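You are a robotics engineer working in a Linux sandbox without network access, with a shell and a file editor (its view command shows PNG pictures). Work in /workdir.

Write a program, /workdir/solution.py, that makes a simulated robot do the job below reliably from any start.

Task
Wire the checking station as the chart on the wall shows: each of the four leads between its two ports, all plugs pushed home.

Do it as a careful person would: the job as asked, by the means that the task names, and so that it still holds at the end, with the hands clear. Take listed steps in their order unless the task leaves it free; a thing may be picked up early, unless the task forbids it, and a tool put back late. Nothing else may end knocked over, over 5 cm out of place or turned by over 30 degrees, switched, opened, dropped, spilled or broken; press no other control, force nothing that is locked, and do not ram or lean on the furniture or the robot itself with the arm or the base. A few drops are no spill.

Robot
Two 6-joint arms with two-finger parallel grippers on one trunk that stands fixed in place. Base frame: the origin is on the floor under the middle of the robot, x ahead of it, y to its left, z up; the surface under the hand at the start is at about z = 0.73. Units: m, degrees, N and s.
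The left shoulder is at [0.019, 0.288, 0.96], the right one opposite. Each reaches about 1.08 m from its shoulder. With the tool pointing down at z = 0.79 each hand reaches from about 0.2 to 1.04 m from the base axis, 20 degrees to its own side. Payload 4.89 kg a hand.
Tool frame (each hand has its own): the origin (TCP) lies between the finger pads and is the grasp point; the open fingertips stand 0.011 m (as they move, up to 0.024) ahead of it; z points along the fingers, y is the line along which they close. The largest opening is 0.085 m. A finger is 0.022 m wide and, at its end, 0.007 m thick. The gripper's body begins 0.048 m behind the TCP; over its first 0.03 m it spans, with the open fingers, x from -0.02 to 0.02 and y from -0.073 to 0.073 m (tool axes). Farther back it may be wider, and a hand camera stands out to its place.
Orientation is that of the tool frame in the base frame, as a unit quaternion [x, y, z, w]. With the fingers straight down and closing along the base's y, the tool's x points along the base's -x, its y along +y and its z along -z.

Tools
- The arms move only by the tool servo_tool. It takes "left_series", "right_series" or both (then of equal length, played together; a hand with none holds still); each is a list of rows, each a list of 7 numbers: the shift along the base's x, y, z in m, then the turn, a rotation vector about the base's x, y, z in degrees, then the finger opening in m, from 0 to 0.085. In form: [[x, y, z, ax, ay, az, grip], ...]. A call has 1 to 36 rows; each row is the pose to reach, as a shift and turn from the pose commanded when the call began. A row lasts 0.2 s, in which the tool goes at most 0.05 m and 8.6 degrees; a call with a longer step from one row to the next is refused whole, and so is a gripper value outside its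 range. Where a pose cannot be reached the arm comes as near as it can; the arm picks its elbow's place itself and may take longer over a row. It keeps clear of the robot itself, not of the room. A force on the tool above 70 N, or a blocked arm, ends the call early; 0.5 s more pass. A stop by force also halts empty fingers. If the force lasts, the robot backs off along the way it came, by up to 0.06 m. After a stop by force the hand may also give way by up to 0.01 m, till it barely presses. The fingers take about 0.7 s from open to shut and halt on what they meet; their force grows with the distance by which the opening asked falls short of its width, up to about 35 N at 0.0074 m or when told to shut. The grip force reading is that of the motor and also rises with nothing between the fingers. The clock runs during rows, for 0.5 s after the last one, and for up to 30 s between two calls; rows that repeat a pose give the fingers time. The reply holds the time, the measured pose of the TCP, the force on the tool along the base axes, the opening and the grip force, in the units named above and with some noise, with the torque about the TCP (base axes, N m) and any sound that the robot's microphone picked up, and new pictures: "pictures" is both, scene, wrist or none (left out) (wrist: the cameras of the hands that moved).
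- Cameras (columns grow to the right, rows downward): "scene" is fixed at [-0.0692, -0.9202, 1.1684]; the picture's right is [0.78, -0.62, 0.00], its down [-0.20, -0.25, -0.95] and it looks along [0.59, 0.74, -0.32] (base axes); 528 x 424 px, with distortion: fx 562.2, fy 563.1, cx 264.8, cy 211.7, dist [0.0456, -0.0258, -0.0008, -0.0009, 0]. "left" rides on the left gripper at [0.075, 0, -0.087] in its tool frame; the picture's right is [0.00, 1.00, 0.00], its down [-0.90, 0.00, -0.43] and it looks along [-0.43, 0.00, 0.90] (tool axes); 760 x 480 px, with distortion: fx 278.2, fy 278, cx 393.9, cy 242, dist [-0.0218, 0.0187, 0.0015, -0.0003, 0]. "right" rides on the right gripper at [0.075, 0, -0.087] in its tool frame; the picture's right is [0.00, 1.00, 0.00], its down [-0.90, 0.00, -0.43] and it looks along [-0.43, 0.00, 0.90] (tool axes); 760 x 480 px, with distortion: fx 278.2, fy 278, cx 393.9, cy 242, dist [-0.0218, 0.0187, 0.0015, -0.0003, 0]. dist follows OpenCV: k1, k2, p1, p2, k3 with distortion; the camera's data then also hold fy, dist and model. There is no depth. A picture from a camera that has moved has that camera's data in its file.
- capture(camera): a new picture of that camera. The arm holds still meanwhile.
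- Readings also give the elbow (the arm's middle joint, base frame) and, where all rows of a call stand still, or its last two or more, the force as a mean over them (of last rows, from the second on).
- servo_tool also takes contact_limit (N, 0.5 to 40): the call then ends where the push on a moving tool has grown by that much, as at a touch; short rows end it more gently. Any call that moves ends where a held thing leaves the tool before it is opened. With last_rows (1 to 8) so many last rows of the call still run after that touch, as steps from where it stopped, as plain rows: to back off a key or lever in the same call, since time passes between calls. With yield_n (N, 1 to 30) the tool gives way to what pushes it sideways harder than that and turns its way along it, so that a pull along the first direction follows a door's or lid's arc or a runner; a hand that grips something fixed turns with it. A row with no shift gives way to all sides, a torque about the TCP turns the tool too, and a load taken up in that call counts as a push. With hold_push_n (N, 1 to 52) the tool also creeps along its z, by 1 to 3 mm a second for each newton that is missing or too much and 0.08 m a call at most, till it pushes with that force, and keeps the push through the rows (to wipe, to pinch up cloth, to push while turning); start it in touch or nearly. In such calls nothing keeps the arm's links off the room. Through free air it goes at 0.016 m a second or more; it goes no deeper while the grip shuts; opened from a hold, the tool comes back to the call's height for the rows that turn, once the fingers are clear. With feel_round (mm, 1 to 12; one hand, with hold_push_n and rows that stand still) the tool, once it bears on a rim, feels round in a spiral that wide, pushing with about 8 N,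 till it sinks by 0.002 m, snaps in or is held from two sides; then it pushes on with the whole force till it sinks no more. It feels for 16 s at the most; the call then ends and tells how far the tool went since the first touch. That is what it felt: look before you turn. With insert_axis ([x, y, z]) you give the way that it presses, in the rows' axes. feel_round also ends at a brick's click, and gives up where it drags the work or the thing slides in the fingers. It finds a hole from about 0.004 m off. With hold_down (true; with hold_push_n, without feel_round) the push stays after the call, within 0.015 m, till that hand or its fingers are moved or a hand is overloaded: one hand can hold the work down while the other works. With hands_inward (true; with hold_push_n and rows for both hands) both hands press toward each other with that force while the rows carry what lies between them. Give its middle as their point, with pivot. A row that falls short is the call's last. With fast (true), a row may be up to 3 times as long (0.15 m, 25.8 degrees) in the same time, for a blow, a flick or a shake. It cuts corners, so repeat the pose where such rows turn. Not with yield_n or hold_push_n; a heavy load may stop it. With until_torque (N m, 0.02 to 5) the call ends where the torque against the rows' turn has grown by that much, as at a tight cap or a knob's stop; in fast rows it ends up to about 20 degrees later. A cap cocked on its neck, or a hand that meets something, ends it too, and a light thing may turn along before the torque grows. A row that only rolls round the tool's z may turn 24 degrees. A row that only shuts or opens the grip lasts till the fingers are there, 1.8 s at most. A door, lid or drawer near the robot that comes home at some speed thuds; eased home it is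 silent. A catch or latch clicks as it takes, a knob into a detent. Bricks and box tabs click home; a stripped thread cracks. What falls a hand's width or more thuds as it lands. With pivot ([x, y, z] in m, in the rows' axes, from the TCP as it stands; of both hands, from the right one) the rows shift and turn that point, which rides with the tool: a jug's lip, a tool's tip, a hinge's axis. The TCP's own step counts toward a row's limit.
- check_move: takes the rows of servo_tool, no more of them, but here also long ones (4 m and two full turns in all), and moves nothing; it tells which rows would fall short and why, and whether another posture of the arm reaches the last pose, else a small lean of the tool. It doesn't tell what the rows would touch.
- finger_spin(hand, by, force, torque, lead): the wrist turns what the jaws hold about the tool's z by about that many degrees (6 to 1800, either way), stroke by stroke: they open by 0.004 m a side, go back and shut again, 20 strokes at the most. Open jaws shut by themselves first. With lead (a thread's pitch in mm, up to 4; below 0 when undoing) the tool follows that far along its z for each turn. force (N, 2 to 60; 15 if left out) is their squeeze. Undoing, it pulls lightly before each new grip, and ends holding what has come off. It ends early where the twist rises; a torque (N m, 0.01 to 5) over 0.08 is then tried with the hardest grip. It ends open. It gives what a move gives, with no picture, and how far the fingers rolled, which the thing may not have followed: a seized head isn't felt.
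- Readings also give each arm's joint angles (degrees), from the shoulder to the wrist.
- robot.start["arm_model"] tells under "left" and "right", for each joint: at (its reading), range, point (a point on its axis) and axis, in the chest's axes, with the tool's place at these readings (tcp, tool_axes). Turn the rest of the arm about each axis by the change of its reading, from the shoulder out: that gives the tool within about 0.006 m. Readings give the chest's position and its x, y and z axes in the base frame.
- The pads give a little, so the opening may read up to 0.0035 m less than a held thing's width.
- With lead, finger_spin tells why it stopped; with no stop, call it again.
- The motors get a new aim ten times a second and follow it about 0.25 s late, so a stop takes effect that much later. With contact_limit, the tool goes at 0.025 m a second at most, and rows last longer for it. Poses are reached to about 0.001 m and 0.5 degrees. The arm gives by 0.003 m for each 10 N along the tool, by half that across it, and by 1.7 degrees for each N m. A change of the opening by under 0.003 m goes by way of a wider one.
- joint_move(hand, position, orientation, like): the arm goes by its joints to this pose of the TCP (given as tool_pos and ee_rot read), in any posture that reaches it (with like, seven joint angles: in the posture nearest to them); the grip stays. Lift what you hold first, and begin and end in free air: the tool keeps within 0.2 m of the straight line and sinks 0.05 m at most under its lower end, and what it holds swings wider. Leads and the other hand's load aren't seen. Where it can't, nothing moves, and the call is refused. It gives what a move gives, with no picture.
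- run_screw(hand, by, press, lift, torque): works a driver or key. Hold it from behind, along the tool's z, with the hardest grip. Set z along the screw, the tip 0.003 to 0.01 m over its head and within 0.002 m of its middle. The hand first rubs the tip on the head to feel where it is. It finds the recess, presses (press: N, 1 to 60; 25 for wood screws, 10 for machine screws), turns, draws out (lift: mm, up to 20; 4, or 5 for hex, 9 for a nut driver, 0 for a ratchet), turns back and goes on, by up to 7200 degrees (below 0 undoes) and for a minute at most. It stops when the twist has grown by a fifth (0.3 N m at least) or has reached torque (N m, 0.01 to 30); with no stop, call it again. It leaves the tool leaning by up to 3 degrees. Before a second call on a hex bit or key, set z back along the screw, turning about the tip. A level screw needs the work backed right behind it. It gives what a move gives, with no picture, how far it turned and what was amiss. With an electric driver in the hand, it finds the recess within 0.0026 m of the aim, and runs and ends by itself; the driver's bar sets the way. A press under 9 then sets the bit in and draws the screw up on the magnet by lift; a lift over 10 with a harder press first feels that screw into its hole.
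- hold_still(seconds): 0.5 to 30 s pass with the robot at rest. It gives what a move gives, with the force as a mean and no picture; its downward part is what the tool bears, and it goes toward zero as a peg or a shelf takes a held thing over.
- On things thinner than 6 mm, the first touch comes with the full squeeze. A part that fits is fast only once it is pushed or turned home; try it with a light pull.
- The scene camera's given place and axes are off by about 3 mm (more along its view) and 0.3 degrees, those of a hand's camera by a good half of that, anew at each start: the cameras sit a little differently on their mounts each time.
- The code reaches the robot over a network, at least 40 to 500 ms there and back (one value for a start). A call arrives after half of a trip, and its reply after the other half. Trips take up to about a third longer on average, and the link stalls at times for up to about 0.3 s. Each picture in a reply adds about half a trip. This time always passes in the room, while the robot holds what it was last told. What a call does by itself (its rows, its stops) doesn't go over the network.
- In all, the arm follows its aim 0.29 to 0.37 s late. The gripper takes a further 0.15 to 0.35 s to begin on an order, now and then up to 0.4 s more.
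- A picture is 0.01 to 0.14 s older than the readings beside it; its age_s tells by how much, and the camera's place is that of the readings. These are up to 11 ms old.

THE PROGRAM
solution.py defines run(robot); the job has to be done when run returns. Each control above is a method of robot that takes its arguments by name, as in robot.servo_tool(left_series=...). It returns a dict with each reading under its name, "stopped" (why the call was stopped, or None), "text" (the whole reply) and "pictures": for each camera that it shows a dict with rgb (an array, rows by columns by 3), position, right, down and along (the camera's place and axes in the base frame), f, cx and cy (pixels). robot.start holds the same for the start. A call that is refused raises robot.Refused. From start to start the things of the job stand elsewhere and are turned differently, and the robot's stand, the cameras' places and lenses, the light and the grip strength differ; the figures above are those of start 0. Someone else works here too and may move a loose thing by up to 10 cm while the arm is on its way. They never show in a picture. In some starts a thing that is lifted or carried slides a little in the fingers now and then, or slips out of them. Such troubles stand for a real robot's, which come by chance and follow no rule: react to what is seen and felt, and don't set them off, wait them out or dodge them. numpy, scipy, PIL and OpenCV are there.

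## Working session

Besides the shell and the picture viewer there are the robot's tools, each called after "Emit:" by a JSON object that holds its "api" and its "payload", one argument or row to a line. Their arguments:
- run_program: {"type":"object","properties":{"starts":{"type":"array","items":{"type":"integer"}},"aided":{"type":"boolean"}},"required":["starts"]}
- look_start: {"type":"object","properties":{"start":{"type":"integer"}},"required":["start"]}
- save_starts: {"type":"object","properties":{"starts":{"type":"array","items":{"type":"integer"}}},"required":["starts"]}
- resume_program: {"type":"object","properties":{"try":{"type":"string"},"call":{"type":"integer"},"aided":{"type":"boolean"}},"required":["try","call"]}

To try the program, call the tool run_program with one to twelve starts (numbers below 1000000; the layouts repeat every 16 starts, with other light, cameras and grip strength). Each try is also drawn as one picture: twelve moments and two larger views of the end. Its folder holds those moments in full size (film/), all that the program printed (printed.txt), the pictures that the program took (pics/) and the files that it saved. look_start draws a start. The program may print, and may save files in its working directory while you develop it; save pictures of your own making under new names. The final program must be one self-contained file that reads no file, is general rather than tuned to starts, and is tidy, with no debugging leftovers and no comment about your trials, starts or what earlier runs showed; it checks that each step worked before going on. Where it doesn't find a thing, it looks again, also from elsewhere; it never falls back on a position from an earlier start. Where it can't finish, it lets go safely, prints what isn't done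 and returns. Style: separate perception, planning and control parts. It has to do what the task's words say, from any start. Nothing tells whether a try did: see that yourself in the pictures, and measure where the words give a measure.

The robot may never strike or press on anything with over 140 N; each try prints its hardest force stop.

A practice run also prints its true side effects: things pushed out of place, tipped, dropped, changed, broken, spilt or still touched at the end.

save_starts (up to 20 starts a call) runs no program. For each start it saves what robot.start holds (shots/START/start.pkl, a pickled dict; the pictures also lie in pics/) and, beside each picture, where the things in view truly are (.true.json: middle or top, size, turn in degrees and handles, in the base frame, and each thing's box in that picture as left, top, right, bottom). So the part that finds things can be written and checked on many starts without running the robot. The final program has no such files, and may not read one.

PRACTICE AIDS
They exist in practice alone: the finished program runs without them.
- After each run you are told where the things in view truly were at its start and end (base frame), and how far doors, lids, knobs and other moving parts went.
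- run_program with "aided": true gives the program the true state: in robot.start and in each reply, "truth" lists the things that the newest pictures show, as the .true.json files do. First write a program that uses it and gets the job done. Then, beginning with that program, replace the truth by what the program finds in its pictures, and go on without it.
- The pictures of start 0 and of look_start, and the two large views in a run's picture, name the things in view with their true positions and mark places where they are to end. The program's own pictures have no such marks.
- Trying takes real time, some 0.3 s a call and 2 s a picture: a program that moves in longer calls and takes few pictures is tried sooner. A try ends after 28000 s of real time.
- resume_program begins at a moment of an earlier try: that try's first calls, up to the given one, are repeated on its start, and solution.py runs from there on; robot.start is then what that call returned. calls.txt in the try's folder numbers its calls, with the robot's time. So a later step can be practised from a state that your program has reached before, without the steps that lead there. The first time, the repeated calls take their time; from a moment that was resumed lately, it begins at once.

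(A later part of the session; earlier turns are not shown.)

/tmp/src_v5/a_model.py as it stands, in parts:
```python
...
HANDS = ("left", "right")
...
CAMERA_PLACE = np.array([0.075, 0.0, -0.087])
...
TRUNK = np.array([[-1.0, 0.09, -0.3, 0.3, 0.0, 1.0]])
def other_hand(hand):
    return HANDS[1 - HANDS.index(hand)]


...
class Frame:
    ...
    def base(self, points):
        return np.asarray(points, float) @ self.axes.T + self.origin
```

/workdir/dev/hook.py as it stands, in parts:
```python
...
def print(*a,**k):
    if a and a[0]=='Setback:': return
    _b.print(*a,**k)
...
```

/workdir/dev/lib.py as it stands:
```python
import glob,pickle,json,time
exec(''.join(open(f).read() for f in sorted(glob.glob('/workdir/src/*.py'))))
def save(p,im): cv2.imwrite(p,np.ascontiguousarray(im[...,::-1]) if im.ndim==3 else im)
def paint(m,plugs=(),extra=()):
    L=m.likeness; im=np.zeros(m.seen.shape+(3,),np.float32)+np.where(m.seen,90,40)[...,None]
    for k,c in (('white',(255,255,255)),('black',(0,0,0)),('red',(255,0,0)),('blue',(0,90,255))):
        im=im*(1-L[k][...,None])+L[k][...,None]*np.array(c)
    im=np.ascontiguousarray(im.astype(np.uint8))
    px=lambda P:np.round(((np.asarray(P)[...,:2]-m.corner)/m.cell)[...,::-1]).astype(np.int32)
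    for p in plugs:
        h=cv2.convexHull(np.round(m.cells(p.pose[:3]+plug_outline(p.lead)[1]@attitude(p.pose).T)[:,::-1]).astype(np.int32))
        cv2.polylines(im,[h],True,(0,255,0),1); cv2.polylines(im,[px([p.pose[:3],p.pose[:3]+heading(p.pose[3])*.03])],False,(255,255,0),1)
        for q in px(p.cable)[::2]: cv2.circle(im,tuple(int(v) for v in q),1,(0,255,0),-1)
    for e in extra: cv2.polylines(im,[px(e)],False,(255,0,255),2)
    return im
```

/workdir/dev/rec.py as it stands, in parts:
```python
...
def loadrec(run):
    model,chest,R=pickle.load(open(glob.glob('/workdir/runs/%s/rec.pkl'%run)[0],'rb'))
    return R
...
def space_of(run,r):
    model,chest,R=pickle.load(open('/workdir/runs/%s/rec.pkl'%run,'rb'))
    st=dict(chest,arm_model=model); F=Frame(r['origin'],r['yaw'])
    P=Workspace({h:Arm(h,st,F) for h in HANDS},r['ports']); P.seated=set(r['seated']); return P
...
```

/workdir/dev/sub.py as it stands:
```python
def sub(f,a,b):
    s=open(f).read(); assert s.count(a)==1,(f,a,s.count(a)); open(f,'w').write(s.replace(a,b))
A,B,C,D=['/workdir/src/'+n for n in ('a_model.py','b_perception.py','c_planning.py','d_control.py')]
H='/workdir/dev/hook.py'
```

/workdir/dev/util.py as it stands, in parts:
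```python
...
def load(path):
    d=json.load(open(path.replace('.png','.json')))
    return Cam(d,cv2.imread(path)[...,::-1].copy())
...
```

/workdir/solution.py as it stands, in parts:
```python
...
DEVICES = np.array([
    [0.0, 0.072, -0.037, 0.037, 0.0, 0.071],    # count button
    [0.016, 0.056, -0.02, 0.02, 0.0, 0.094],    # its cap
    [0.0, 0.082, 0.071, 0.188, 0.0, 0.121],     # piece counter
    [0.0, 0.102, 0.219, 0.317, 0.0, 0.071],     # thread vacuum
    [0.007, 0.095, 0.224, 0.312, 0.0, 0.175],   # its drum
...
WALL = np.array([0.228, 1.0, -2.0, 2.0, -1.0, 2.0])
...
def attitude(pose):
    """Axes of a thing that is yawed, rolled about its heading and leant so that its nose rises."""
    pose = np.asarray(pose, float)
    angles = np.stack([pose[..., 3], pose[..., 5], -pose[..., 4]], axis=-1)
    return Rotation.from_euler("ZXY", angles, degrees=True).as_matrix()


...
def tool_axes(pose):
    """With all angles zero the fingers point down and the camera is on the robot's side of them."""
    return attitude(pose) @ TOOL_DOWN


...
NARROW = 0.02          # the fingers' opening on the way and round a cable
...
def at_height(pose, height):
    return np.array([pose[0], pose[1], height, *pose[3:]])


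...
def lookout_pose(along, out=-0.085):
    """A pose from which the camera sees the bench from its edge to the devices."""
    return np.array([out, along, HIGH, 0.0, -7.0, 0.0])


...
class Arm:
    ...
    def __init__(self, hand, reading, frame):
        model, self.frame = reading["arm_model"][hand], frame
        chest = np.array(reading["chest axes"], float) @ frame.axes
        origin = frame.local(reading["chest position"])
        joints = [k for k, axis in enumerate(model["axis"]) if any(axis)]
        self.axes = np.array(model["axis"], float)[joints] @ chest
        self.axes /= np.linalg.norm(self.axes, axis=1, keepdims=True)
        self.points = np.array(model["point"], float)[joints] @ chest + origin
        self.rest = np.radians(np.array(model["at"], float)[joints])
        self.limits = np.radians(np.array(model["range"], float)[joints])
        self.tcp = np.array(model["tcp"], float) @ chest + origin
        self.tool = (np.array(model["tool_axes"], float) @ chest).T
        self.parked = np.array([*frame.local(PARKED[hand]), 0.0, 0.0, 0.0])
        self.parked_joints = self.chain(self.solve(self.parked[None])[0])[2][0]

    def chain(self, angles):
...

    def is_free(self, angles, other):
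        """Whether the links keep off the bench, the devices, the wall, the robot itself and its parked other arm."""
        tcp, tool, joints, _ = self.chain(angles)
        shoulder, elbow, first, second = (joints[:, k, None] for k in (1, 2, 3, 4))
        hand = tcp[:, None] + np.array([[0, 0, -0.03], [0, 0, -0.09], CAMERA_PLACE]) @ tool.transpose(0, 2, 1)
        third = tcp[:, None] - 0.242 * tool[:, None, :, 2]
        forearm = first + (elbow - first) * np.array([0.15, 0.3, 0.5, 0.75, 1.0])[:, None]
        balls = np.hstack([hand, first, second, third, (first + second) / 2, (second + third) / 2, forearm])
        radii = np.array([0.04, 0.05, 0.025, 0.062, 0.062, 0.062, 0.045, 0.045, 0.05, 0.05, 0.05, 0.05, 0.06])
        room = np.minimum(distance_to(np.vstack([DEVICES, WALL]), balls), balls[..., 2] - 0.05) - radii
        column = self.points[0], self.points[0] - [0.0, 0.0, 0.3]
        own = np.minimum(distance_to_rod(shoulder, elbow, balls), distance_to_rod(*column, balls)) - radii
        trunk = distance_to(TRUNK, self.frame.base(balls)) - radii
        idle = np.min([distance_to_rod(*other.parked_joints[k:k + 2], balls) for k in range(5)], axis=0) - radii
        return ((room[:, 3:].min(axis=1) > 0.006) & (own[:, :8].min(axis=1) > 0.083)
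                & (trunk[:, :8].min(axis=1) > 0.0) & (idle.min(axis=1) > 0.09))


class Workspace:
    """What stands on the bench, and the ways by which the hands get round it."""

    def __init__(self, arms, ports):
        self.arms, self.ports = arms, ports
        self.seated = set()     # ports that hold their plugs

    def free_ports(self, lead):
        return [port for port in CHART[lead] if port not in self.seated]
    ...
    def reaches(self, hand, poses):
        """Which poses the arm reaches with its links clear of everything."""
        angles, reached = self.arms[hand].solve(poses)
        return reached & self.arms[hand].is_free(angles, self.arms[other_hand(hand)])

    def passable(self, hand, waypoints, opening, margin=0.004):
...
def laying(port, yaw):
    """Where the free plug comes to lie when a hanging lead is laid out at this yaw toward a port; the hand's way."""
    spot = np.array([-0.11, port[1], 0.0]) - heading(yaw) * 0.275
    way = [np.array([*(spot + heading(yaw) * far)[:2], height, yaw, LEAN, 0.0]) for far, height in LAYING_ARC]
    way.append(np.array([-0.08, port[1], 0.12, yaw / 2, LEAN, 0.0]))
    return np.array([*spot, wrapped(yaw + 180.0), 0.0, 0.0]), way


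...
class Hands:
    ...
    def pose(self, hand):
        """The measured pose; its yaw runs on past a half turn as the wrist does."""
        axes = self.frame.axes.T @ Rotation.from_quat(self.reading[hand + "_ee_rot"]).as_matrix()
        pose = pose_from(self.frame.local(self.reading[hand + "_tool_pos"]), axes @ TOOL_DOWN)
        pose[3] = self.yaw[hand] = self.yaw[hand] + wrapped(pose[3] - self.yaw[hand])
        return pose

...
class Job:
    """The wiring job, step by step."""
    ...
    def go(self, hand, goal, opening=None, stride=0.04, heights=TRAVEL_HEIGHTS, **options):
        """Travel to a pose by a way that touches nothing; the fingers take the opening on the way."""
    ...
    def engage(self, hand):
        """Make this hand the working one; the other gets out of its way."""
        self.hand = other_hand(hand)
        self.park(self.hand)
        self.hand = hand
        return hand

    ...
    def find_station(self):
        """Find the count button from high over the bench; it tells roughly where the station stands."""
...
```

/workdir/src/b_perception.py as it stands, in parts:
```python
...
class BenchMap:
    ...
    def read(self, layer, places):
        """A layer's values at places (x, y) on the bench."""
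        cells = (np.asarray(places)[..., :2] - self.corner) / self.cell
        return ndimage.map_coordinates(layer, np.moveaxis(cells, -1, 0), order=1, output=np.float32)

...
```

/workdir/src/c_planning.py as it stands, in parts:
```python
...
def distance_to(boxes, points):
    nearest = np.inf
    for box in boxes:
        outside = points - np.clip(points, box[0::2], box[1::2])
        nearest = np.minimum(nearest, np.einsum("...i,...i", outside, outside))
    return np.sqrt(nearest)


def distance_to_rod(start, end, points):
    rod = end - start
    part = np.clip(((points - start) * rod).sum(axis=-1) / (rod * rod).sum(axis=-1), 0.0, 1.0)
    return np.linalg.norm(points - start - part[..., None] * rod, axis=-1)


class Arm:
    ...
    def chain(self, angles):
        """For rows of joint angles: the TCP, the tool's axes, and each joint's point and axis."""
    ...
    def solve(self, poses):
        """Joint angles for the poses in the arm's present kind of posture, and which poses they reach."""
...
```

```bash
cd /workdir && grep -H 'would meet\|out of reach' runs/01[4-8]_*/log.txt | sed 's/approached as far as the arm can//' | cut -c1-400 | head -40; cat dev/rec.py; grep -rn "check_move" dev/*.py /tmp/src_v*/* 2>/dev/null | head -5; grep -l check_move runs/*/calls.txt | head
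```

```text
runs/018_start102/log.txt:   #67 t180 r [-0.1611, -0.1083, 0.0313] [-89.7, 25.2, -0.4] F[-0.4, -0.8, 0.0] w0.0126 {'contact_limit': 6.0}  ["right hand out of reach, : row 1 (row 1: the arm would meet the robot's body; short by 0.006 m and 0.0 degrees)"]
runs/018_start97/log.txt:   #98 t292 l [-0.1812, 0.2375, 0.418] [70.1, 24.9, -0.3] F[0.5, -0.4, -0.6] w0.0129 {'contact_limit': 6.0}  ['left hand out of reach, : row 1 (row 1: the arm would meet the other arm; short by 0.017 m and 0.0 degrees)']
runs/018_start97/log.txt:   #161 t503 l [-0.1829, 0.2377, 0.4198] [70.3, 24.9, -0.1] F[0.2, -0.3, -0.9] w0.0129 {'contact_limit': 6.0}  ['left hand out of reach, : row 9 (row 9: the arm would meet the other arm; short by 0.016 m and 0.0 degrees)']
runs/018_start97/log.txt:   #210 t683 l [-0.1663, 0.2638, 0.4391] [11.6, 24.9, -0.2] F[0.7, -0.1, 0.1] w0.0128 {'contact_limit': 6.0}  ['left hand out of reach, : row 1 (row 1: the arm would meet the other arm; short by 0.003 m and 4.0 degrees)']
exec(open('/workdir/dev/lib.py').read())
def loadrec(run):
    model,chest,R=pickle.load(open(glob.glob('/workdir/runs/%s/rec.pkl'%run)[0],'rb'))
    return R
def viewof(r):
    p=dict(r['pic']); p['rgb']=cv2.imdecode(p['rgb'],cv2.IMREAD_COLOR)
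    return View(p,Frame(r['origin'],r['yaw']),r['mount'])
def truthof(r):
    F=Frame(r['origin'],r['yaw'])
    return [(t['name'].split()[0],F.local(t['centre']),wrapped(t['yaw']+90-r['yaw']),t['tilt'],t) for t in (r['truth'] or [])]
def space_of(run,r):
    model,chest,R=pickle.load(open('/workdir/runs/%s/rec.pkl'%run,'rb'))
    st=dict(chest,arm_model=model); F=Frame(r['origin'],r['yaw'])
    P=Workspace({h:Arm(h,st,F) for h in HANDS},r['ports']); P.seated=set(r['seated']); return P
def surveys(R):
    groups=[]
    for i in [i for i,r in enumerate(R) if r['who']=='bench_from']:
        if groups and groups[-1][-1]==i-1 and R[i]['step'] is R[i-1]['step']: groups[-1].append(i)
        else: groups.append([i])
    return groups
def layout_at(run,R,G):
    J=Job.__new__(Job); J.space=space_of(run,R[G[0]]); benches=[BenchMap(viewof(R[i]),J.space.fixtures()) for i in G]
    plugs=[p for b in benches for lead in CHART if J.space.free_ports(lead) for p in b.plugs(lead)]
    return J.space,J.layout_of(J.surest(plugs),benches)
runs/010_start6/calls.txt
```

```bash
cd /workdir && cat dev/lib.py | head -30; cat > dev/margins.py <<'EOF'
exec(open('/workdir/dev/rec.py').read())
import re,sys
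def margins(self,angles,other):
    tcp, tool, joints, _ = self.chain(angles)
    shoulder, elbow, first, second = (joints[:, k, None] for k in (1, 2, 3, 4))
    hand = tcp[:, None] + np.array([[0, 0, -0.03], [0, 0, -0.09], CAMERA_PLACE]) @ tool.transpose(0, 2, 1)
    third = tcp[:, None] - 0.242 * tool[:, None, :, 2]
    forearm = first + (elbow - first) * np.array([0.15, 0.3, 0.5, 0.75, 1.0])[:, None]
    balls = np.hstack([hand, first, second, third, (first + second) / 2, (second + third) / 2, forearm])
    radii = np.array([0.04, 0.05, 0.025, 0.062, 0.062, 0.062, 0.045, 0.045, 0.05, 0.05, 0.05, 0.05, 0.06])
    column = self.points[0], self.points[0] - [0.0, 0.0, 0.3]
    up=distance_to_rod(shoulder, elbow, balls)-radii; col=distance_to_rod(*column, balls)-radii
    trunk = distance_to(TRUNK, self.frame.base(balls)) - radii
    idle = np.min([distance_to_rod(*other.parked_joints[k:k + 2], balls) for k in range(5)], axis=0) - radii
    return up[:,:8],col[:,:8],trunk[:,:8],idle,self.frame.base(balls)
if __name__=='__main__':
  rows=[]
  for f in sorted(glob.glob('/workdir/runs/01[5-9]_*/log.txt')+glob.glob('/workdir/runs/02*_*/log.txt')):
    run=f.split('/')[-2]
    try: R=loadrec(run)
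    except Exception: continue
    S=space_of(run,[r for r in R if r['ports']][-1]); on=False
    P={'l':[],'r':[]}
    for l in open(f):
        if l.startswith('measure_ports'): on=True
        m=re.match(r'\s+#(\d+) t\d+ ([lr]) (\[.*?\]) (\[.*?\])',l)
        if m and on: P[m[2]].append((eval(m[3])+eval(m[4]),l))
    for h,hand in zip('lr',HANDS):
        poses=np.array([p for p,_ in P[h]]); A=S.arms[hand]; ang,ok=A.solve(poses)
        up,col,tr,idle,B=margins(A,ang,S.arms[other_hand(hand)])
        for k,(p,l) in enumerate(P[h]): rows.append((up[k].min(),col[k].min(),tr[k].min(),idle[k].min(),run,hand,p,'would meet' in l,up[k].argmin(),col[k].argmin(),tr[k].argmin(),idle[k].argmin(),B[k]))
  for j,name in enumerate(('upper','column','trunk','idle')):
    print(name)
    for r in sorted(rows,key=lambda r:r[j])[:9]: print('  ',np.round(r[:4],3),r[4:8],r[8+j],np.round(r[12][r[8+j]],3))
  print('FAIL')
  for r in rows:
    if r[7]: print('  ',np.round(r[:4],3),r[4:7],r[8:12]); print(np.round(r[12][[3,4,5,12]],3).tolist())
EOF
export OMP_NUM_THREADS=1; python3 dev/margins.py
```

```text
import glob,pickle,json,time
exec(''.join(open(f).read() for f in sorted(glob.glob('/workdir/src/*.py'))))
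def save(p,im): cv2.imwrite(p,np.ascontiguousarray(im[...,::-1]) if im.ndim==3 else im)
def paint(m,plugs=(),extra=()):
    L=m.likeness; im=np.zeros(m.seen.shape+(3,),np.float32)+np.where(m.seen,90,40)[...,None]
    for k,c in (('white',(255,255,255)),('black',(0,0,0)),('red',(255,0,0)),('blue',(0,90,255))):
        im=im*(1-L[k][...,None])+L[k][...,None]*np.array(c)
    im=np.ascontiguousarray(im.astype(np.uint8))
    px=lambda P:np.round(((np.asarray(P)[...,:2]-m.corner)/m.cell)[...,::-1]).astype(np.int32)
    for p in plugs:
        h=cv2.convexHull(np.round(m.cells(p.pose[:3]+plug_outline(p.lead)[1]@attitude(p.pose).T)[:,::-1]).astype(np.int32))
        cv2.polylines(im,[h],True,(0,255,0),1); cv2.polylines(im,[px([p.pose[:3],p.pose[:3]+heading(p.pose[3])*.03])],False,(255,255,0),1)
        for q in px(p.cable)[::2]: cv2.circle(im,tuple(int(v) for v in q),1,(0,255,0),-1)
    for e in extra: cv2.polylines(im,[px(e)],False,(255,0,255),2)
    return im
upper
   [0.079 0.091 0.105 0.634] ('018_start102', 'right', [-0.1607, -0.1076, 0.0284, -89.7, 25.4, 0.1], False) 4 [ 0.25  -0.348  0.96 ]
   [0.079 0.091 0.108 0.639] ('018_start102', 'right', [-0.1611, -0.1122, 0.0437, -89.7, 24.7, -0.1], False) 4 [ 0.251 -0.353  0.976]
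   [0.08  0.092 0.107 0.635] ('018_start102', 'right', [-0.1611, -0.1082, 0.0279, -89.7, 25.2, -0.4], False) 4 [ 0.251 -0.349  0.961]
   [0.08  0.092 0.107 0.635] ('018_start102', 'right', [-0.1611, -0.1082, 0.0279, -89.7, 25.2, -0.4], False) 4 [ 0.251 -0.349  0.961]
   [0.08  0.092 0.107 0.635] ('018_start102', 'right', [-0.1611, -0.1083, 0.0313, -89.7, 25.2, -0.4], True) 4 [ 0.251 -0.349  0.964]
   [0.081 0.093 0.107 0.635] ('018_start102', 'right', [-0.1606, -0.1076, 0.0285, -89.7, 25.2, -0.4], False) 4 [ 0.252 -0.349  0.961]
   [0.085 0.097 0.128 0.664] ('017_start90', 'right', [-0.1448, -0.1461, 0.0276, -84.6, 25.3, 0.2], False) 4 [ 0.263 -0.377  0.951]
   [0.085 0.097 0.128 0.664] ('017_start90', 'right', [-0.1448, -0.1462, 0.0276, -84.6, 25.3, 0.2], False) 4 [ 0.263 -0.377  0.951]
   [0.085 0.097 0.154 0.714] ('018_start102', 'right', [-0.165, -0.1169, 0.0245, 83.1, -0.2, -0.1], False) 4 [ 0.265 -0.427  0.996]
column
   [0.079 0.091 0.105 0.634] ('018_start102', 'right', [-0.1607, -0.1076, 0.0284, -89.7, 25.4, 0.1], False) 3 [ 0.205 -0.467  0.96 ]
   [0.079 0.091 0.108 0.639] ('018_start102', 'right', [-0.1611, -0.1122, 0.0437, -89.7, 24.7, -0.1], False) 3 [ 0.203 -0.471  0.976]
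   [0.08  0.092 0.107 0.635] ('018_start102', 'right', [-0.1611, -0.1082, 0.0279, -89.7, 25.2, -0.4], False) 3 [ 0.206 -0.468  0.961]
   [0.08  0.092 0.107 0.635] ('018_start102', 'right', [-0.1611, -0.1082, 0.0279, -89.7, 25.2, -0.4], False) 3 [ 0.206 -0.468  0.961]
   [0.08  0.092 0.107 0.635] ('018_start102', 'right', [-0.1611, -0.1083, 0.0313, -89.7, 25.2, -0.4], True) 3 [ 0.206 -0.468  0.964]
   [0.081 0.093 0.107 0.635] ('018_start102', 'right', [-0.1606, -0.1076, 0.0285, -89.7, 25.2, -0.4], False) 3 [ 0.207 -0.468  0.961]
   [0.085 0.097 0.128 0.664] ('017_start90', 'right', [-0.1448, -0.1461, 0.0276, -84.6, 25.3, 0.2], False) 3 [ 0.203 -0.489  0.951]
   [0.085 0.097 0.128 0.664] ('017_start90', 'right', [-0.1448, -0.1462, 0.0276, -84.6, 25.3, 0.2], False) 3 [ 0.203 -0.489  0.951]
   [0.085 0.097 0.154 0.714] ('018_start102', 'right', [-0.165, -0.1169, 0.0245, 83.1, -0.2, -0.1], False) 3 [ 0.178 -0.52   0.996]
trunk
   [0.247 0.291 0.025 0.276] ('018_start106', 'left', [-0.17, 0.3381, 0.044, -16.7, 25.4, -0.1], False) 4 [0.177 0.061 0.956]
   [0.254 0.301 0.025 0.267] ('018_start97', 'left', [-0.1689, 0.4343, 0.0756, 16.3, 25.1, -0.1], False) 4 [0.177 0.054 1.007]
   [0.248 0.292 0.025 0.274] ('018_start106', 'left', [-0.1711, 0.3382, 0.0271, -16.3, 24.9, -0.0], False) 4 [0.177 0.06  0.941]
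   [0.248 0.292 0.025 0.274] ('018_start106', 'left', [-0.1711, 0.3382, 0.0271, -16.3, 24.9, -0.0], False) 4 [0.177 0.06  0.941]
   [0.249 0.295 0.026 0.277] ('018_start106', 'left', [-0.1705, 0.338, 0.087, -16.3, 24.9, -0.0], False) 4 [0.178 0.059 1.001]
   [0.253 0.301 0.028 0.264] ('018_start97', 'left', [-0.1656, 0.4333, 0.0287, 16.4, 24.9, -0.1], False) 4 [0.18  0.053 0.96 ]
   [0.248 0.293 0.028 0.279] ('018_start106', 'left', [-0.1683, 0.3396, 0.076, -17.4, 24.7, 0.2], False) 4 [0.18  0.061 0.99 ]
   [0.253 0.301 0.028 0.264] ('018_start97', 'left', [-0.1655, 0.4333, 0.0285, 16.4, 24.9, -0.1], False) 4 [0.18  0.053 0.96 ]
   [0.205 0.235 0.028 0.344] ('018_start97', 'right', [-0.1552, 0.3486, 0.076, -16.3, 25.1, 0.2], False) 4 [ 0.18  -0.12   1.001]
idle
   [0.33  0.61  0.122 0.093] ('018_start97', 'left', [-0.1807, 0.1121, 0.0248, -166.1, 0.0, 0.2], False) 5 [ 0.324 -0.316  0.996]
   [0.33  0.611 0.123 0.094] ('018_start102', 'left', [-0.1795, 0.0628, 0.0252, 52.4, 0.1, 0.1], False) 4 [ 0.275 -0.23   0.997]
   [0.33  0.611 0.123 0.094] ('018_start102', 'left', [-0.1794, 0.0628, 0.0252, 52.4, 0.1, 0.1], False) 4 [ 0.275 -0.23   0.997]
   [0.33  0.609 0.123 0.094] ('018_start97', 'left', [-0.1805, 0.1119, 0.026, -166.1, 0.1, 0.5], False) 5 [ 0.324 -0.315  0.997]
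   [0.33  0.609 0.123 0.094] ('018_start97', 'left', [-0.1805, 0.1119, 0.026, -166.1, 0.2, 0.4], False) 5 [ 0.325 -0.316  0.997]
   [0.33  0.612 0.123 0.097] ('018_start102', 'left', [-0.1807, 0.0623, 0.043, 52.4, 0.1, 0.1], False) 4 [ 0.274 -0.23   1.015]
   [0.33  0.613 0.125 0.098] ('018_start97', 'left', [-0.1785, 0.1122, 0.0408, -166.1, 0.1, -0.1], False) 4 [ 0.277 -0.231  1.012]
   [0.33  0.616 0.134 0.1  ] ('018_start102', 'left', [-0.1767, 0.0643, 0.0852, 52.4, 0.1, 0.1], False) 2 [ 0.281 -0.374  0.902]
   [0.33  0.586 0.143 0.105] ('018_start102', 'left', [-0.1651, 0.0993, 0.0894, 52.8, -0.3, -0.3], False) 2 [ 0.293 -0.339  0.907]
FAIL
   [0.08  0.092 0.107 0.635] ('018_start102', 'right', [-0.1611, -0.1083, 0.0313, -89.7, 25.2, -0.4]) (np.int64(4), np.int64(3), np.int64(4), np.int64(4))
[[0.206, -0.468, 0.964], [0.251, -0.349, 0.964], [0.343, -0.385, 0.98], [0.206, -0.468, 1.356]]
   [0.33  0.669 0.248 0.174] ('018_start97', 'left', [-0.1812, 0.2375, 0.418, 70.1, 24.9, -0.3]) (np.int64(3), np.int64(0), np.int64(0), np.int64(2))
[[0.354, -0.143, 1.396], [0.242, -0.203, 1.396], [0.288, -0.287, 1.367], [0.174, 0.192, 1.3]]
   [0.33  0.669 0.248 0.174] ('018_start97', 'left', [-0.1829, 0.2377, 0.4198, 70.3, 24.9, -0.1]) (np.int64(3), np.int64(0), np.int64(0), np.int64(2))
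[[0.354, -0.143, 1.398], [0.242, -0.203, 1.398], [0.287, -0.287, 1.369], [0.175, 0.191, 1.299]]
   [0.33  0.601 0.235 0.188] ('018_start97', 'left', [-0.1663, 0.2638, 0.4391, 11.6, 24.9, -0.2]) (np.int64(3), np.int64(3), np.int64(2), np.int64(2))
[[0.302, -0.037, 1.374], [0.191, -0.098, 1.374], [0.238, -0.185, 1.388], [0.114, 0.306, 1.366]]
```

```bash
cd /workdir && grep -n check_move runs/010_start6/calls.txt | cut -c1-600 | head -5; grep -rn -A3 -i "check" runs/010_start6/printed.txt | head -20 | cut -c1-700
```

```text
3:3 7.5 s check_move
4:4 7.9 s check_move
5:5 8.2 s check_move
6:6 8.5 s check_move
7:7 8.9 s check_move
```

```bash
cd /workdir && grep -n 'measure_ports' runs/018_start97/log.txt | cut -c1-200; awk '/#8[5-9] |#9[0-9] |#10[0-3] |next_step/' runs/018_start97/log.txt | cut -c1-170 | sed -n 3,26p; grep -c . runs/018_start97/calls.txt; ls runs/018_start97; cat runs/010_start6/printed.txt | head -20 | cut -c1-600
```

```text
35:measure_ports (3.1s) ([0.5045, -0.4295, 0.7293], -0.04, [0.0001, 0.1021, 0.1581, 0.2702, 0.3809, 0.4349, 0.4889, 0.5898], {'left': [0.0011, -0.0008, 0.0039, -0.0759, -0.117, -0.0293], 'right': [0.0
   #85 t232 r [-0.0844, 0.1026, 0.295] [0.0, -7.1, 0.0] F[0.1, -0.4, 0.3] w0.0200   
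   #86 look 23 right bench_from
   #87 t236 l [-0.0855, 0.5928, 0.2946] [-0.2, -7.1, -0.2] F[-0.2, -0.7, -0.8] w0.0205   
   #88 look 24 left bench_from
next_step (0.1s) LICK left blue(-0.104,0.806,87 q0.77 n84) -> power unit VACUUM open 0.025 cost 0 [-0.18, 0.24, 70.0] over []
   #89 t244 r [-0.1232, -0.2329, 0.3514] [-0.1, 0.1, 0.2] F[0.2, 0.3, -0.5] w0.0200   
   #90 t248 l [-0.1054, 0.7915, 0.0757] [87.4, 25.1, 0.2] F[-0.0, 0.6, -0.1] w0.0253   
   #91 look 25 left look_closely
   #92 t250 l [-0.1045, 0.795, 0.0453] [87.9, 25.2, 0.1] F[0.1, 0.3, 0.7] w0.0253   
   #93 t253 l [-0.1046, 0.7951, 0.0275] [87.9, 24.8, -0.1] F[-0.1, 0.1, -0.1] w0.0253 {'contact_limit': 4}  
   #94 t254 l [-0.1046, 0.795, 0.0275] [87.9, 24.8, -0.1] F[-0.1, 0.1, 0.1] w0.0132   
   #95 t258 l [-0.1043, 0.794, 0.0874] [87.9, 25.1, 0.1] F[0.3, 0.1, 0.1] w0.0132 {'contact_limit': 6.0}  
   #96 t274 l [-0.1179, 0.5663, 0.3939] [87.4, 25.2, 0.0] F[0.2, -0.4, 0.2] w0.0129 {'contact_limit': 6.0}  
   #97 t291 l [-0.1808, 0.237, 0.4221] [70.0, 24.9, -0.2] F[-1.0, 0.8, -1.1] w0.0129 {'contact_limit': 6.0}  
   #98 t292 l [-0.1812, 0.2375, 0.418] [70.1, 24.9, -0.3] F[0.5, -0.4, -0.6] w0.0129 {'contact_limit': 6.0}  ['left hand out of reach, approached as far as the arm can: r
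   #99 t295 l [-0.1436, 0.4188, 0.4407] [80.3, 24.9, 0.5] F[-0.7, -0.4, 0.4] w0.0129   
   #100 t297 l [-0.1436, 0.4186, 0.4406] [80.3, 24.9, 0.5] F[0.1, -0.1, -0.2] w0.0129 {'contact_limit': 6.0}  
   #101 t302 l [-0.1432, 0.4192, 0.3417] [80.3, 24.9, 0.5] F[1.1, 0.8, 0.2] w0.0129 {'contact_limit': 4}  
   #102 t307 l [-0.1444, 0.4189, 0.2427] [80.3, 24.9, 0.5] F[-0.2, 0.9, 0.5] w0.0129 {'contact_limit': 4}  
   #103 t312 l [-0.1434, 0.4188, 0.1431] [80.3, 24.9, 0.5] F[0.3, 0.3, -1.4] w0.0129 {'contact_limit': 4}  
next_step (0.1s) LICK left red(-0.077,0.700,95 q0.77 n84) -> power unit LIGHT open 0.025 cost 0 [-0.16, 0.69, -75.0] over ['white']
next_step (0.1s) PICK left red(-0.200,0.749,104 q0.74 n82) -> light panel POWER open 0.025 cost 0  over []
next_step (0.1s) LICK left blue(-0.156,0.436,16 q0.77 n84) -> power unit VACUUM open 0.025 cost 0 [-0.18, 0.24, 70.0] over []
next_step (0.1s) LICK right blue(-0.145,0.345,-16 q0.79 n33) -> power unit VACUUM open 0.025 cost 0 [-0.18, 0.24, 70.0] over []
445
calls.txt
film
film.png
log.txt
pics
printed.txt
rec.pkl
solution.py
```

```bash
cd /workdir && cat > dev/exp_check.py <<'EOF'

def run(robot):
    job=Job(robot); job.find_station(); H=job.hands
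    def check(hand,poses):
        start=H.pose(hand); poses=np.array(poses,float)
        turns = Rotation.from_matrix(attitude(poses) @ attitude(start).T).as_rotvec(degrees=True)
        rows = np.hstack([(poses[:, :3] - start[:3]) @ H.frame.axes.T, turns @ H.frame.axes.T, np.full((len(poses),1),0.02)])
        import time; t=time.time()
        try: r=robot.check_move(**{hand+'_series':rows.tolist()})
        except robot.Refused as e: print('REFUSED',e); return
        print({k:(v if k!='text' else v[:700]) for k,v in r.items() if not k.startswith(('left','right','chest'))}, '%.1fs'%(time.time()-t))
    job.engage('left'); job.go('left',lookout_pose(.59),NARROW)
    print(H.reading['right_elbow'],H.reading['right_joint angles'],np.round(H.frame.base(job.space.arms['right'].parked_joints),3).tolist())
    g=np.array([-.104,.795,.0275,88,25,0]); _,way=laying(job.space.ports['power unit VACUUM'],70.)
    check('left',[at_height(g,.08),g,at_height(g,.44),*way,[-.05,.435,.088,0,25,0]])
    check('left',[at_height(g,.08),g,at_height(g,.44)])
    g2=np.array([-.104,.795,.0275,240,25,0])
    check('left',[at_height(g2,.08),g2,at_height(g2,.44)])
    check('left',[[-.1,.7,.2,120,0,0],at_height(g2,.08),g2,at_height(g2,.44)])
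    job.engage('right'); job.go('right',lookout_pose(.1),NARROW)
    g=np.array([-.161,-.108,.0275,-90,25,0])
    check('right',[at_height(g,.08),g,at_height(g,.088),[-.05,0,.088,0,25,0]])
EOF
cat src/*.py dev/exp_check.py > solution.py
```

```text
(no output)
```

Emit:
{"api": "run_program", "payload": {
  "starts": [97],
  "aided": true
}}

```text
start 97: the program ran to its end; ended at 22 s after 12 calls; force stops 0; side effects: none; picture: runs/019_start97/film.png
truly, at the start (base frame, m): red lead middle [0.44, 0.096, 0.733]; red lead plug middle [0.428, 0.271, 0.736], turned 5.0 degrees; red lead plug middle [0.459, -0.079, 0.736], turned -175.0 degrees; blue lead middle [0.389, 0.201, 0.733]; blue lead plug middle [0.401, 0.377, 0.736], turned -3.0 degrees; blue lead plug middle [0.385, 0.026, 0.736], turned 177.0 degrees; white lead middle [0.354, -0.35, 0.732]; white lead plug middle [0.381, -0.177, 0.735], turned -8.0 degrees; white lead plug middle [0.334, -0.525, 0.735], turned 172.0 degrees; black lead middle [0.464, -0.384, 0.733]; black lead plug middle [0.486, -0.208, 0.736], turned -6.0 degrees; black lead plug middle [0.449, -0.562, 0.736], turned 174.0 degrees
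truly, at the end (base frame, m): red lead middle [0.44, 0.096, 0.733]; red lead plug middle [0.428, 0.271, 0.736], turned 5.0 degrees; red lead plug middle [0.459, -0.079, 0.736], turned -175.0 degrees; blue lead middle [0.389, 0.201, 0.733]; blue lead plug middle [0.401, 0.377, 0.736], turned -3.0 degrees; blue lead plug middle [0.385, 0.026, 0.736], turned 177.0 degrees; white lead middle [0.354, -0.35, 0.732]; white lead plug middle [0.381, -0.177, 0.735], turned -8.0 degrees; white lead plug middle [0.334, -0.525, 0.735], turned 172.0 degrees; black lead middle [0.464, -0.384, 0.733]; black lead plug middle [0.486, -0.208, 0.736], turned -6.0 degrees; black lead plug middle [0.449, -0.562, 0.736], turned 174.0 degrees
me': 'black lead', 'centre': [0.464, -0.384, 0.733], 'corners': [[0.451, -0.538, 0.736], [0.451, -0.538, 0.736], [0.484, -0.232, 0.736], [0.484, -0.232, 0.736]], 'top_z': 0.736}, {'name': 'black lead plug', 'centre': [0.486, -0.208, 0.736], 'size': [0.013, 0.013, 0.052], 'yaw': -6.0, 'tilt': 90, 'foot_top_z': [0.73, 0.743]}, {'name': 'black lead plug', 'centre': [0.449, -0.562, 0.736], 'size': [0.013, 0.013, 0.052], 'yaw': 174.0, 'tilt': 90, 'foot_top_z': [0.73, 0.743]}], 'pictures': {}} 0.5s
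{'stopped': None, 'text': 'every row is in reach', 'every row is in reach': '', 'truth': [{'name': 'red lead', 'centre': [0.44, 0.096, 0.733], 'corners': [[0.43, 0.25, 0.736], [0.457, -0.057, 0.736], [0.457, -0.057, 0.736], [0.43, 0.25, 0.736]], 'top_z': 0.736}, {'name': 'red lead plug', 'centre': [0.428, 0.271, 0.736], 'size': [0.013, 0.013, 0.048], 'yaw': 5.0, 'tilt': 90, 'foot_top_z': [0.73, 0.743]}, {'name': 'red lead plug', 'centre': [0.459, -0.079, 0.736], 'size': [0.013, 0.013, 0.048], 'yaw': -175.0, 'tilt': 90, 'foot_top_z': [0.73, 0.743]}, {'name': 'blue lead', 'centre': [0.389, 0.201, 0.733], 'corners': [[0.386, 0.048, 0.736], [0.386, 0.048, 0.736], [0.4, 0.355, 0.736], [0.4, 0.355, 0.736]], 'top_z': 0.736}, {'name': 'blue lead plug', 'centre': [0.401, 0.377, 0.736], 'size': [0.013, 0.013, 0.048], 'yaw': -3.0, 'tilt': 90, 'foot_top_z': [0.73, 0.743]}, {'name': 'blue lead plug', 'centre': [0.385, 0.026, 0.736], 'size': [0.013, 0.013, 0.048], 'yaw': 177.0, 'tilt': 90, 'foot_top_z': [0.73, 0.743]}, {'name': 'white lead', 'centre': [0.354, -0.35, 0.732], 'corners': [[0.337, -0.504, 0.735], [0.337, -0.504, 0.735], [0.379, -0.198, 0.735], [0.379, -0.198, 0.735]], 'top_z': 0.735}, {'name': 'white lead plug', 'centre': [0.381, -0.177, 0.735], 'size': [0.017, 0.011, 0.047], 'yaw': -8.0, 'tilt': 90, 'foot_top_z': [0.73, 0.741]}, {'name': 'white lead plug', 'centre': [0.334, -0.525, 0.735], 'size': [0.017, 0.011, 0.047], 'yaw': 172.0, 'tilt': 90, 'foot_top_z': [0.73, 0.741]}, {'name': 'black lead', 'centre': [0.464, -0.384, 0.733], 'corners': [[0.451, -0.538, 0.736], [0.451, -0.538, 0.736], [0.484, -0.232, 0.736], [0.484, -0.232, 0.736]], 'top_z': 0.736}, {'name': 'black lead plug', 'centre': [0.486, -0.208, 0.736], 'size': [0.013, 0.013, 0.052], 'yaw': -6.0, 'tilt': 90,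 'foot_top_z': [0.73, 0.743]}, {'name': 'black lead plug', 'centre': [0.449, -0.562, 0.736], 'size': [0.013, 0.013, 0.052], 'yaw': 174.0, 'tilt': 90, 'foot_top_z': [0.73, 0.743]}], 'pictures': {}} 0.9s
```

```bash
cd /workdir && python3 - <<'EOF'
import re
for l in open('runs/019_start97/printed.txt'):
    l=re.sub(r"'truth': \[.*\], 'pictures'","'pictures'",l)
    print(l[:1500].rstrip())
EOF
```

```text
[0.0028, -0.322, 1.3692] [-56.0, -15.2, 0.0, 112.0, 96.7, 89.9, -56.1] [[0.06, -0.42, 0.96], [0.175, -0.344, 0.96], [0.004, -0.322, 1.37], [0.219, -0.647, 1.322], [0.325, -0.576, 1.322], [0.38, -0.66, 1.222]]
{'stopped': None, 'text': 'left hand would fall short: row 5 (row 5: the arm would meet the other arm; short by 0.039 m and 0.0 degrees; another posture of the arm reaches the last pose)', 'pictures': {}} 1.1s
{'stopped': None, 'text': 'every row is in reach', 'every row is in reach': '', 'pictures': {}} 0.4s
{'stopped': None, 'text': 'every row is in reach', 'every row is in reach': '', 'pictures': {}} 0.5s
{'stopped': None, 'text': 'every row is in reach', 'every row is in reach': '', 'pictures': {}} 0.5s
{'stopped': None, 'text': 'every row is in reach', 'every row is in reach': '', 'pictures': {}} 0.9s
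```

```bash
cd /workdir && cp -r src /tmp/src_v51 && cat dev/sub.py && cat > /tmp/e.py <<'EOF'
exec(open('/workdir/dev/sub.py').read())
sub(C,'''        self.parked_joints = self.chain(self.solve(self.parked[None])[0])[2][0]
''','''        self.parked_corners = self.corners(self.solve(self.parked[None])[0])[0]
''')
s=open(C).read()
a=s.index('    def is_free(self, angles, other):'); b=s.index('class Workspace:')
s=s[:a]+'''    def corners(self, angles):
        """Where the line through the links bends: base, both ends of the upper arm, elbow, three wrist joints."""
        tcp, tool, points, axes = self.chain(angles)
        base, shoulder, elbow, first, second, _ = np.moveaxis(points, 1, 0)
        top = elbow + axes[:, 2] * ((shoulder - elbow) * axes[:, 2]).sum(axis=1, keepdims=True)
        return np.stack([base, shoulder, top, elbow, first, second, tcp - 0.242 * tool[:, :, 2]], axis=1)

    def leeway(self, poses, other):
        """The room to spare toward the robot itself and its parked other arm; below 0 where a pose is ruled out."""
        angles, reached = self.solve(poses)
        base, shoulder, top, elbow, first, second, third = np.moveaxis(self.corners(angles)[:, :, None], 1, 0)
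        hand = poses[:, None, :3] + [[0, 0, -0.03], [0, 0, -0.09], CAMERA_PLACE] @ tool_axes(poses).transpose(0, 2, 1)
        forearm = first + (elbow - first) * np.array([0.15, 0.3, 0.5, 0.75, 1.0])[:, None]
        balls = np.hstack([hand, first, second, third, (first + second) / 2, (second + third) / 2, forearm])
        radii = np.array([0.04, 0.05, 0.025, 0.062, 0.062, 0.062, 0.045, 0.045, 0.05, 0.05, 0.05, 0.05, 0.06])
        room = np.minimum(distance_to(np.vstack([DEVICES, WALL]), balls), balls[..., 2] - 0.05) - radii
        own = np.minimum(distance_to_rod(shoulder, top, balls), distance_to_rod(base, base - [0, 0, 0.3], balls))
        trunk = distance_to(TRUNK, self.frame.base(balls))
        idle = np.min([distance_to_rod(*other.parked_corners[k:k + 2], balls) for k in range(6)], axis=0)
        self.dbg=(own-radii)[:,:8].min(axis=1),(trunk-radii)[:,:8].min(axis=1),(idle-radii).min(axis=1),room[:, 3:].min(axis=1),reached
        spare = np.hstack([(np.minimum(own - 0.088, trunk) - radii)[:, :8], idle - 0.09 - radii]).min(axis=1)
        return np.where(reached & (room[:, 3:].min(axis=1) > 0.006), spare, -1.0)


'''+s[b:]
open(C,'w').write(s)
sub(C,'''        angles, reached = self.arms[hand].solve(poses)
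        return reached & self.arms[hand].is_free(angles, self.arms[other_hand(hand)])
''','''        return self.arms[hand].leeway(poses, self.arms[other_hand(hand)]) > 0.0
''')
EOF
python3 /tmp/e.py; cat > dev/exp_check.py <<'EOF'

def run(robot):
    import pickle
    job=Job(robot); job.find_station(); H=job.hands; rng=np.random.default_rng(0); out=[]
    def check(hand,poses):
        start=H.pose(hand); poses=np.array(poses,float)
        turns = Rotation.from_matrix(attitude(poses) @ attitude(start).T).as_rotvec(degrees=True)
        rows = np.hstack([(poses[:, :3] - start[:3]) @ H.frame.axes.T, turns @ H.frame.axes.T, np.full((len(poses),1),0.02)])
        try: return robot.check_move(**{hand+'_series':rows.tolist()})['text']
        except robot.Refused as e: return 'REFUSED '+str(e)
    for hand in HANDS:
        job.engage(hand); job.go(hand,lookout_pose(job.LOOKOUTS[hand]),NARROW); A=job.space.arms[hand]
        n=6000
        P=np.column_stack([rng.uniform(-.27,0,n),rng.uniform(-.22,.88,n),rng.choice([.028,.088,.25,.365,.44],n),rng.uniform(-180,180,n),rng.choice([0,25,25],n),np.zeros(n)])
        A.leeway(P,job.space.arms[other_hand(hand)]); own,trunk,idle,room,ok=A.dbg; ok=ok&(room>.006)
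        for name,m in (('own',(own>.05)&(own<.115)&(trunk>.04)&(idle>.13)),('trunk',(trunk>-.04)&(trunk<.03)&(own>.12)&(idle>.13)),('idle',(idle>.04)&(idle<.125)&(own>.12)&(trunk>.04))):
            for k in np.flatnonzero(m&ok)[:35]:
                mid=P[k].copy(); mid[0]=-.05; mid[1]=(mid[1]+job.LOOKOUTS[hand])/2; mid[3]/=2
                out.append((hand,name,P[k],own[k],trunk[k],idle[k],check(hand,[mid,P[k]])))
    pickle.dump(out,open('chk.pkl','wb'))
EOF
cat src/*.py dev/exp_check.py > solution.py; python3 -m py_compile solution.py
```

```text
def sub(f,a,b):
    s=open(f).read(); assert s.count(a)==1,(f,a,s.count(a)); open(f,'w').write(s.replace(a,b))
A,B,C,D=['/workdir/src/'+n for n in ('a_model.py','b_perception.py','c_planning.py','d_control.py')]
H='/workdir/dev/hook.py'
```

Emit:
{"api": "run_program", "payload": {
  "starts": [97],
  "aided": true
}}

```text
start 97: the program ran to its end; ended at 82 s after 217 calls; force stops 0; side effects: none; picture: runs/020_start97/film.png
truly, at the start (base frame, m): red lead middle [0.44, 0.096, 0.733]; red lead plug middle [0.428, 0.271, 0.736], turned 5.0 degrees; red lead plug middle [0.459, -0.079, 0.736], turned -175.0 degrees; blue lead middle [0.389, 0.201, 0.733]; blue lead plug middle [0.401, 0.377, 0.736], turned -3.0 degrees; blue lead plug middle [0.385, 0.026, 0.736], turned 177.0 degrees; white lead middle [0.354, -0.35, 0.732]; white lead plug middle [0.381, -0.177, 0.735], turned -8.0 degrees; white lead plug middle [0.334, -0.525, 0.735], turned 172.0 degrees; black lead middle [0.464, -0.384, 0.733]; black lead plug middle [0.486, -0.208, 0.736], turned -6.0 degrees; black lead plug middle [0.449, -0.562, 0.736], turned 174.0 degrees
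truly, at the end (base frame, m): red lead middle [0.44, 0.096, 0.733]; red lead plug middle [0.428, 0.271, 0.736], turned 5.0 degrees; red lead plug middle [0.459, -0.079, 0.736], turned -175.0 degrees; blue lead middle [0.389, 0.201, 0.733]; blue lead plug middle [0.401, 0.377, 0.736], turned -3.0 degrees; blue lead plug middle [0.385, 0.026, 0.736], turned 177.0 degrees; white lead middle [0.354, -0.35, 0.732]; white lead plug middle [0.381, -0.177, 0.735], turned -8.0 degrees; white lead plug middle [0.334, -0.525, 0.735], turned 172.0 degrees; black lead middle [0.464, -0.384, 0.733]; black lead plug middle [0.486, -0.208, 0.736], turned -6.0 degrees; black lead plug middle [0.449, -0.562, 0.736], turned 174.0 degrees
```

```bash
cd /workdir && python3 - <<'EOF'
import pickle,re,numpy as np
O=pickle.load(open('runs/020_start97/chk.pkl','rb'))
for j,name in enumerate(('own','trunk','idle')):
    print(name)
    s=''
    for o in sorted([o for o in O if o[1]==name],key=lambda o:o[3+j]):
        t=o[6]; m=re.search(r'row (\d): ([^;]*)',t)
        s+=' %.3f%s'%(o[3+j],'' if not m else '['+m[1]+m[2].replace('the arm would meet the ','')[:12]+']')
    print(s)
EOF
```

```text
own
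 0.057[2robot's body] 0.059[2robot's body] 0.064[2robot's body] 0.064[2robot's body] 0.064[2robot's body] 0.065[2robot's body] 0.065[2robot's body] 0.066[2robot's body] 0.070[2robot's body] 0.071[2robot's body] 0.072[2robot's body] 0.072 0.073[2robot's body] 0.076[2robot's body] 0.077[2robot's body] 0.079 0.079 0.080 0.081 0.081 0.084 0.084 0.085 0.086 0.087 0.087 0.090 0.090 0.091[2robot's body] 0.091 0.091 0.092 0.093 0.094 0.097 0.097 0.098 0.099 0.099 0.099 0.100 0.100 0.100 0.101 0.103 0.103 0.104 0.104 0.104 0.104 0.104 0.105 0.107 0.107 0.108[2robot's body] 0.108 0.109 0.110 0.110 0.111 0.111 0.112 0.112 0.113 0.113 0.113 0.113 0.114 0.114 0.115
trunk
 -0.040[2robot's body] -0.037 -0.037 -0.037 -0.035 -0.035 -0.034[2robot's body] -0.029 -0.025 -0.025 -0.020 -0.020 -0.018 -0.017 -0.017[2robot's body] -0.015 -0.015 -0.014 -0.014 -0.014 -0.011 -0.010 -0.010 -0.009 -0.009 -0.008 -0.007 -0.007 -0.007 -0.005 -0.004 -0.004 -0.004 -0.004 -0.002 0.000 0.002 0.002 0.002 0.003 0.003 0.003 0.004 0.004 0.005 0.008 0.009 0.009 0.010 0.012 0.016 0.017 0.017 0.018 0.018 0.019 0.020 0.021 0.021 0.021 0.021 0.022 0.023 0.024 0.025 0.026 0.026 0.028 0.029 0.029
idle
 0.040[2other arm] 0.040[2other arm] 0.042[2other arm] 0.044[2other arm] 0.045[2other arm] 0.048 0.048[2other arm] 0.053[2other arm] 0.053[2other arm] 0.053[2other arm] 0.057[2other arm] 0.059[2other arm] 0.061[2other arm] 0.062[2other arm] 0.063[2other arm] 0.063[2other arm] 0.064 0.066 0.067[2other arm] 0.068 0.072 0.076[2other arm] 0.078 0.078 0.079 0.083[2other arm] 0.089 0.089 0.090 0.091 0.093 0.097 0.098 0.100 0.101 0.101 0.103 0.103 0.106 0.106 0.106 0.106 0.108 0.109 0.109 0.109 0.109 0.110 0.110 0.111 0.111 0.111 0.111 0.111 0.113 0.113 0.116 0.117 0.118 0.118 0.119 0.121 0.121 0.121 0.122 0.123 0.123 0.124 0.124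 0.125
```

```bash
cd /workdir && python3 - <<'EOF'
import pickle,re,numpy as np
O=pickle.load(open('runs/020_start97/chk.pkl','rb'))
for o in O:
    if 'would meet' in o[6] and o[3]>.088 and o[4]>0 and o[5]>.09: print(o[0],np.round(o[2],3),np.round(o[3:6],3),o[6])
print({re.sub(r'[\d.]+','N',o[6]) for o in O})
EOF
```

```text
right [ -0.23   -0.143   0.25  -31.932  25.      0.   ] [0.091 0.151 0.272] right hand would fall short: row 2 (row 2: the arm would meet the robot's body; short by 0.068 m and 5.0 degrees; another posture of the arm reaches the last pose)
right [-0.21  -0.096  0.25   6.074 25.     0.   ] [0.108 0.185 0.284] right hand would fall short: row 2 (row 2: the arm would meet the robot's body; short by 0.056 m and 1.0 degrees; another posture of the arm reaches the last pose)
{"right hand would fall short: row N (row N: the arm would meet the robot's body; short by N m and N degrees; no clear posture reaches the last pose from here; it does with the tool turned by [-N, -N, -N] degrees about the base axes)", 'left hand would fall short: row N (row N: the arm would meet the other arm; short by N m and N degrees; no clear posture reaches the last pose from here; it does with the tool turned by [-N, N, N] degrees about the base axes)', "right hand would fall short: row N (row N: the arm would meet the robot's body; short by N m and N degrees; another posture of the arm reaches the last pose)", 'every row is in reach', 'right hand would fall short: row N (row N: the arm would meet the other arm; short by N m and N degrees; no clear posture reaches the last pose from here; it does with the tool turned by [-N, N, N] degrees about the base axes)', 'left hand would fall short: row N (row N: the arm would meet the other arm; short by N m and N degrees; no clear posture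 reaches the last pose from here; it does with the tool turned by [-N, N, -N] degrees about the base axes)', "left hand would fall short: row N (row N: the arm would meet the robot's body; short by N m and N degrees; no clear posture reaches the last pose from here; it does with the tool turned by [-N, N, -N] degrees about the base axes)", "left hand would fall short: row N (row N: the arm would meet the robot's body; short by N m and N degrees; no clear posture reaches the last pose from here; it does with the tool turned by [N, N, -N] degrees about the base axes)", 'left hand would fall short: row N (row N: the arm would meet the other arm; short by N m and N degrees; no clear posture reaches the last pose from here; it does with the tool turned by [-N, -N, N] degrees about the base axes)', "right hand would fall short: row N (row N: the arm would meet the robot's body; short by N m and N degrees; no clear posture reaches the last pose from here; it does with the tool turned by [-N, -N, N] degrees about the base axes)", "right hand would fall short: row N (row N: the arm would meet the robot's body; short by N m and N degrees; no clear posture reaches the last pose from here; it does with the tool turned by [-N, N, -N] degrees about the base axes)", 'right hand would fall short: row N (row N: the arm would meet the other arm; short by N m and N degrees; no clear posture reaches the last pose from here; it does with the tool turned by [N, -N, N] degrees about the base axes)', 'right hand would fall short: row N (row N: the arm would meet the other arm; short by N m and N degrees; no clear posture reaches the last pose from here; it does with the tool turned by [N, N, N] degrees about the base axes)', "left hand would fall short: row N (row N: the arm would meet the robot's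 body; short by N m and N degrees; no clear posture reaches the last pose from here; it does with the tool turned by [N, -N, N] degrees about the base axes)"}
```

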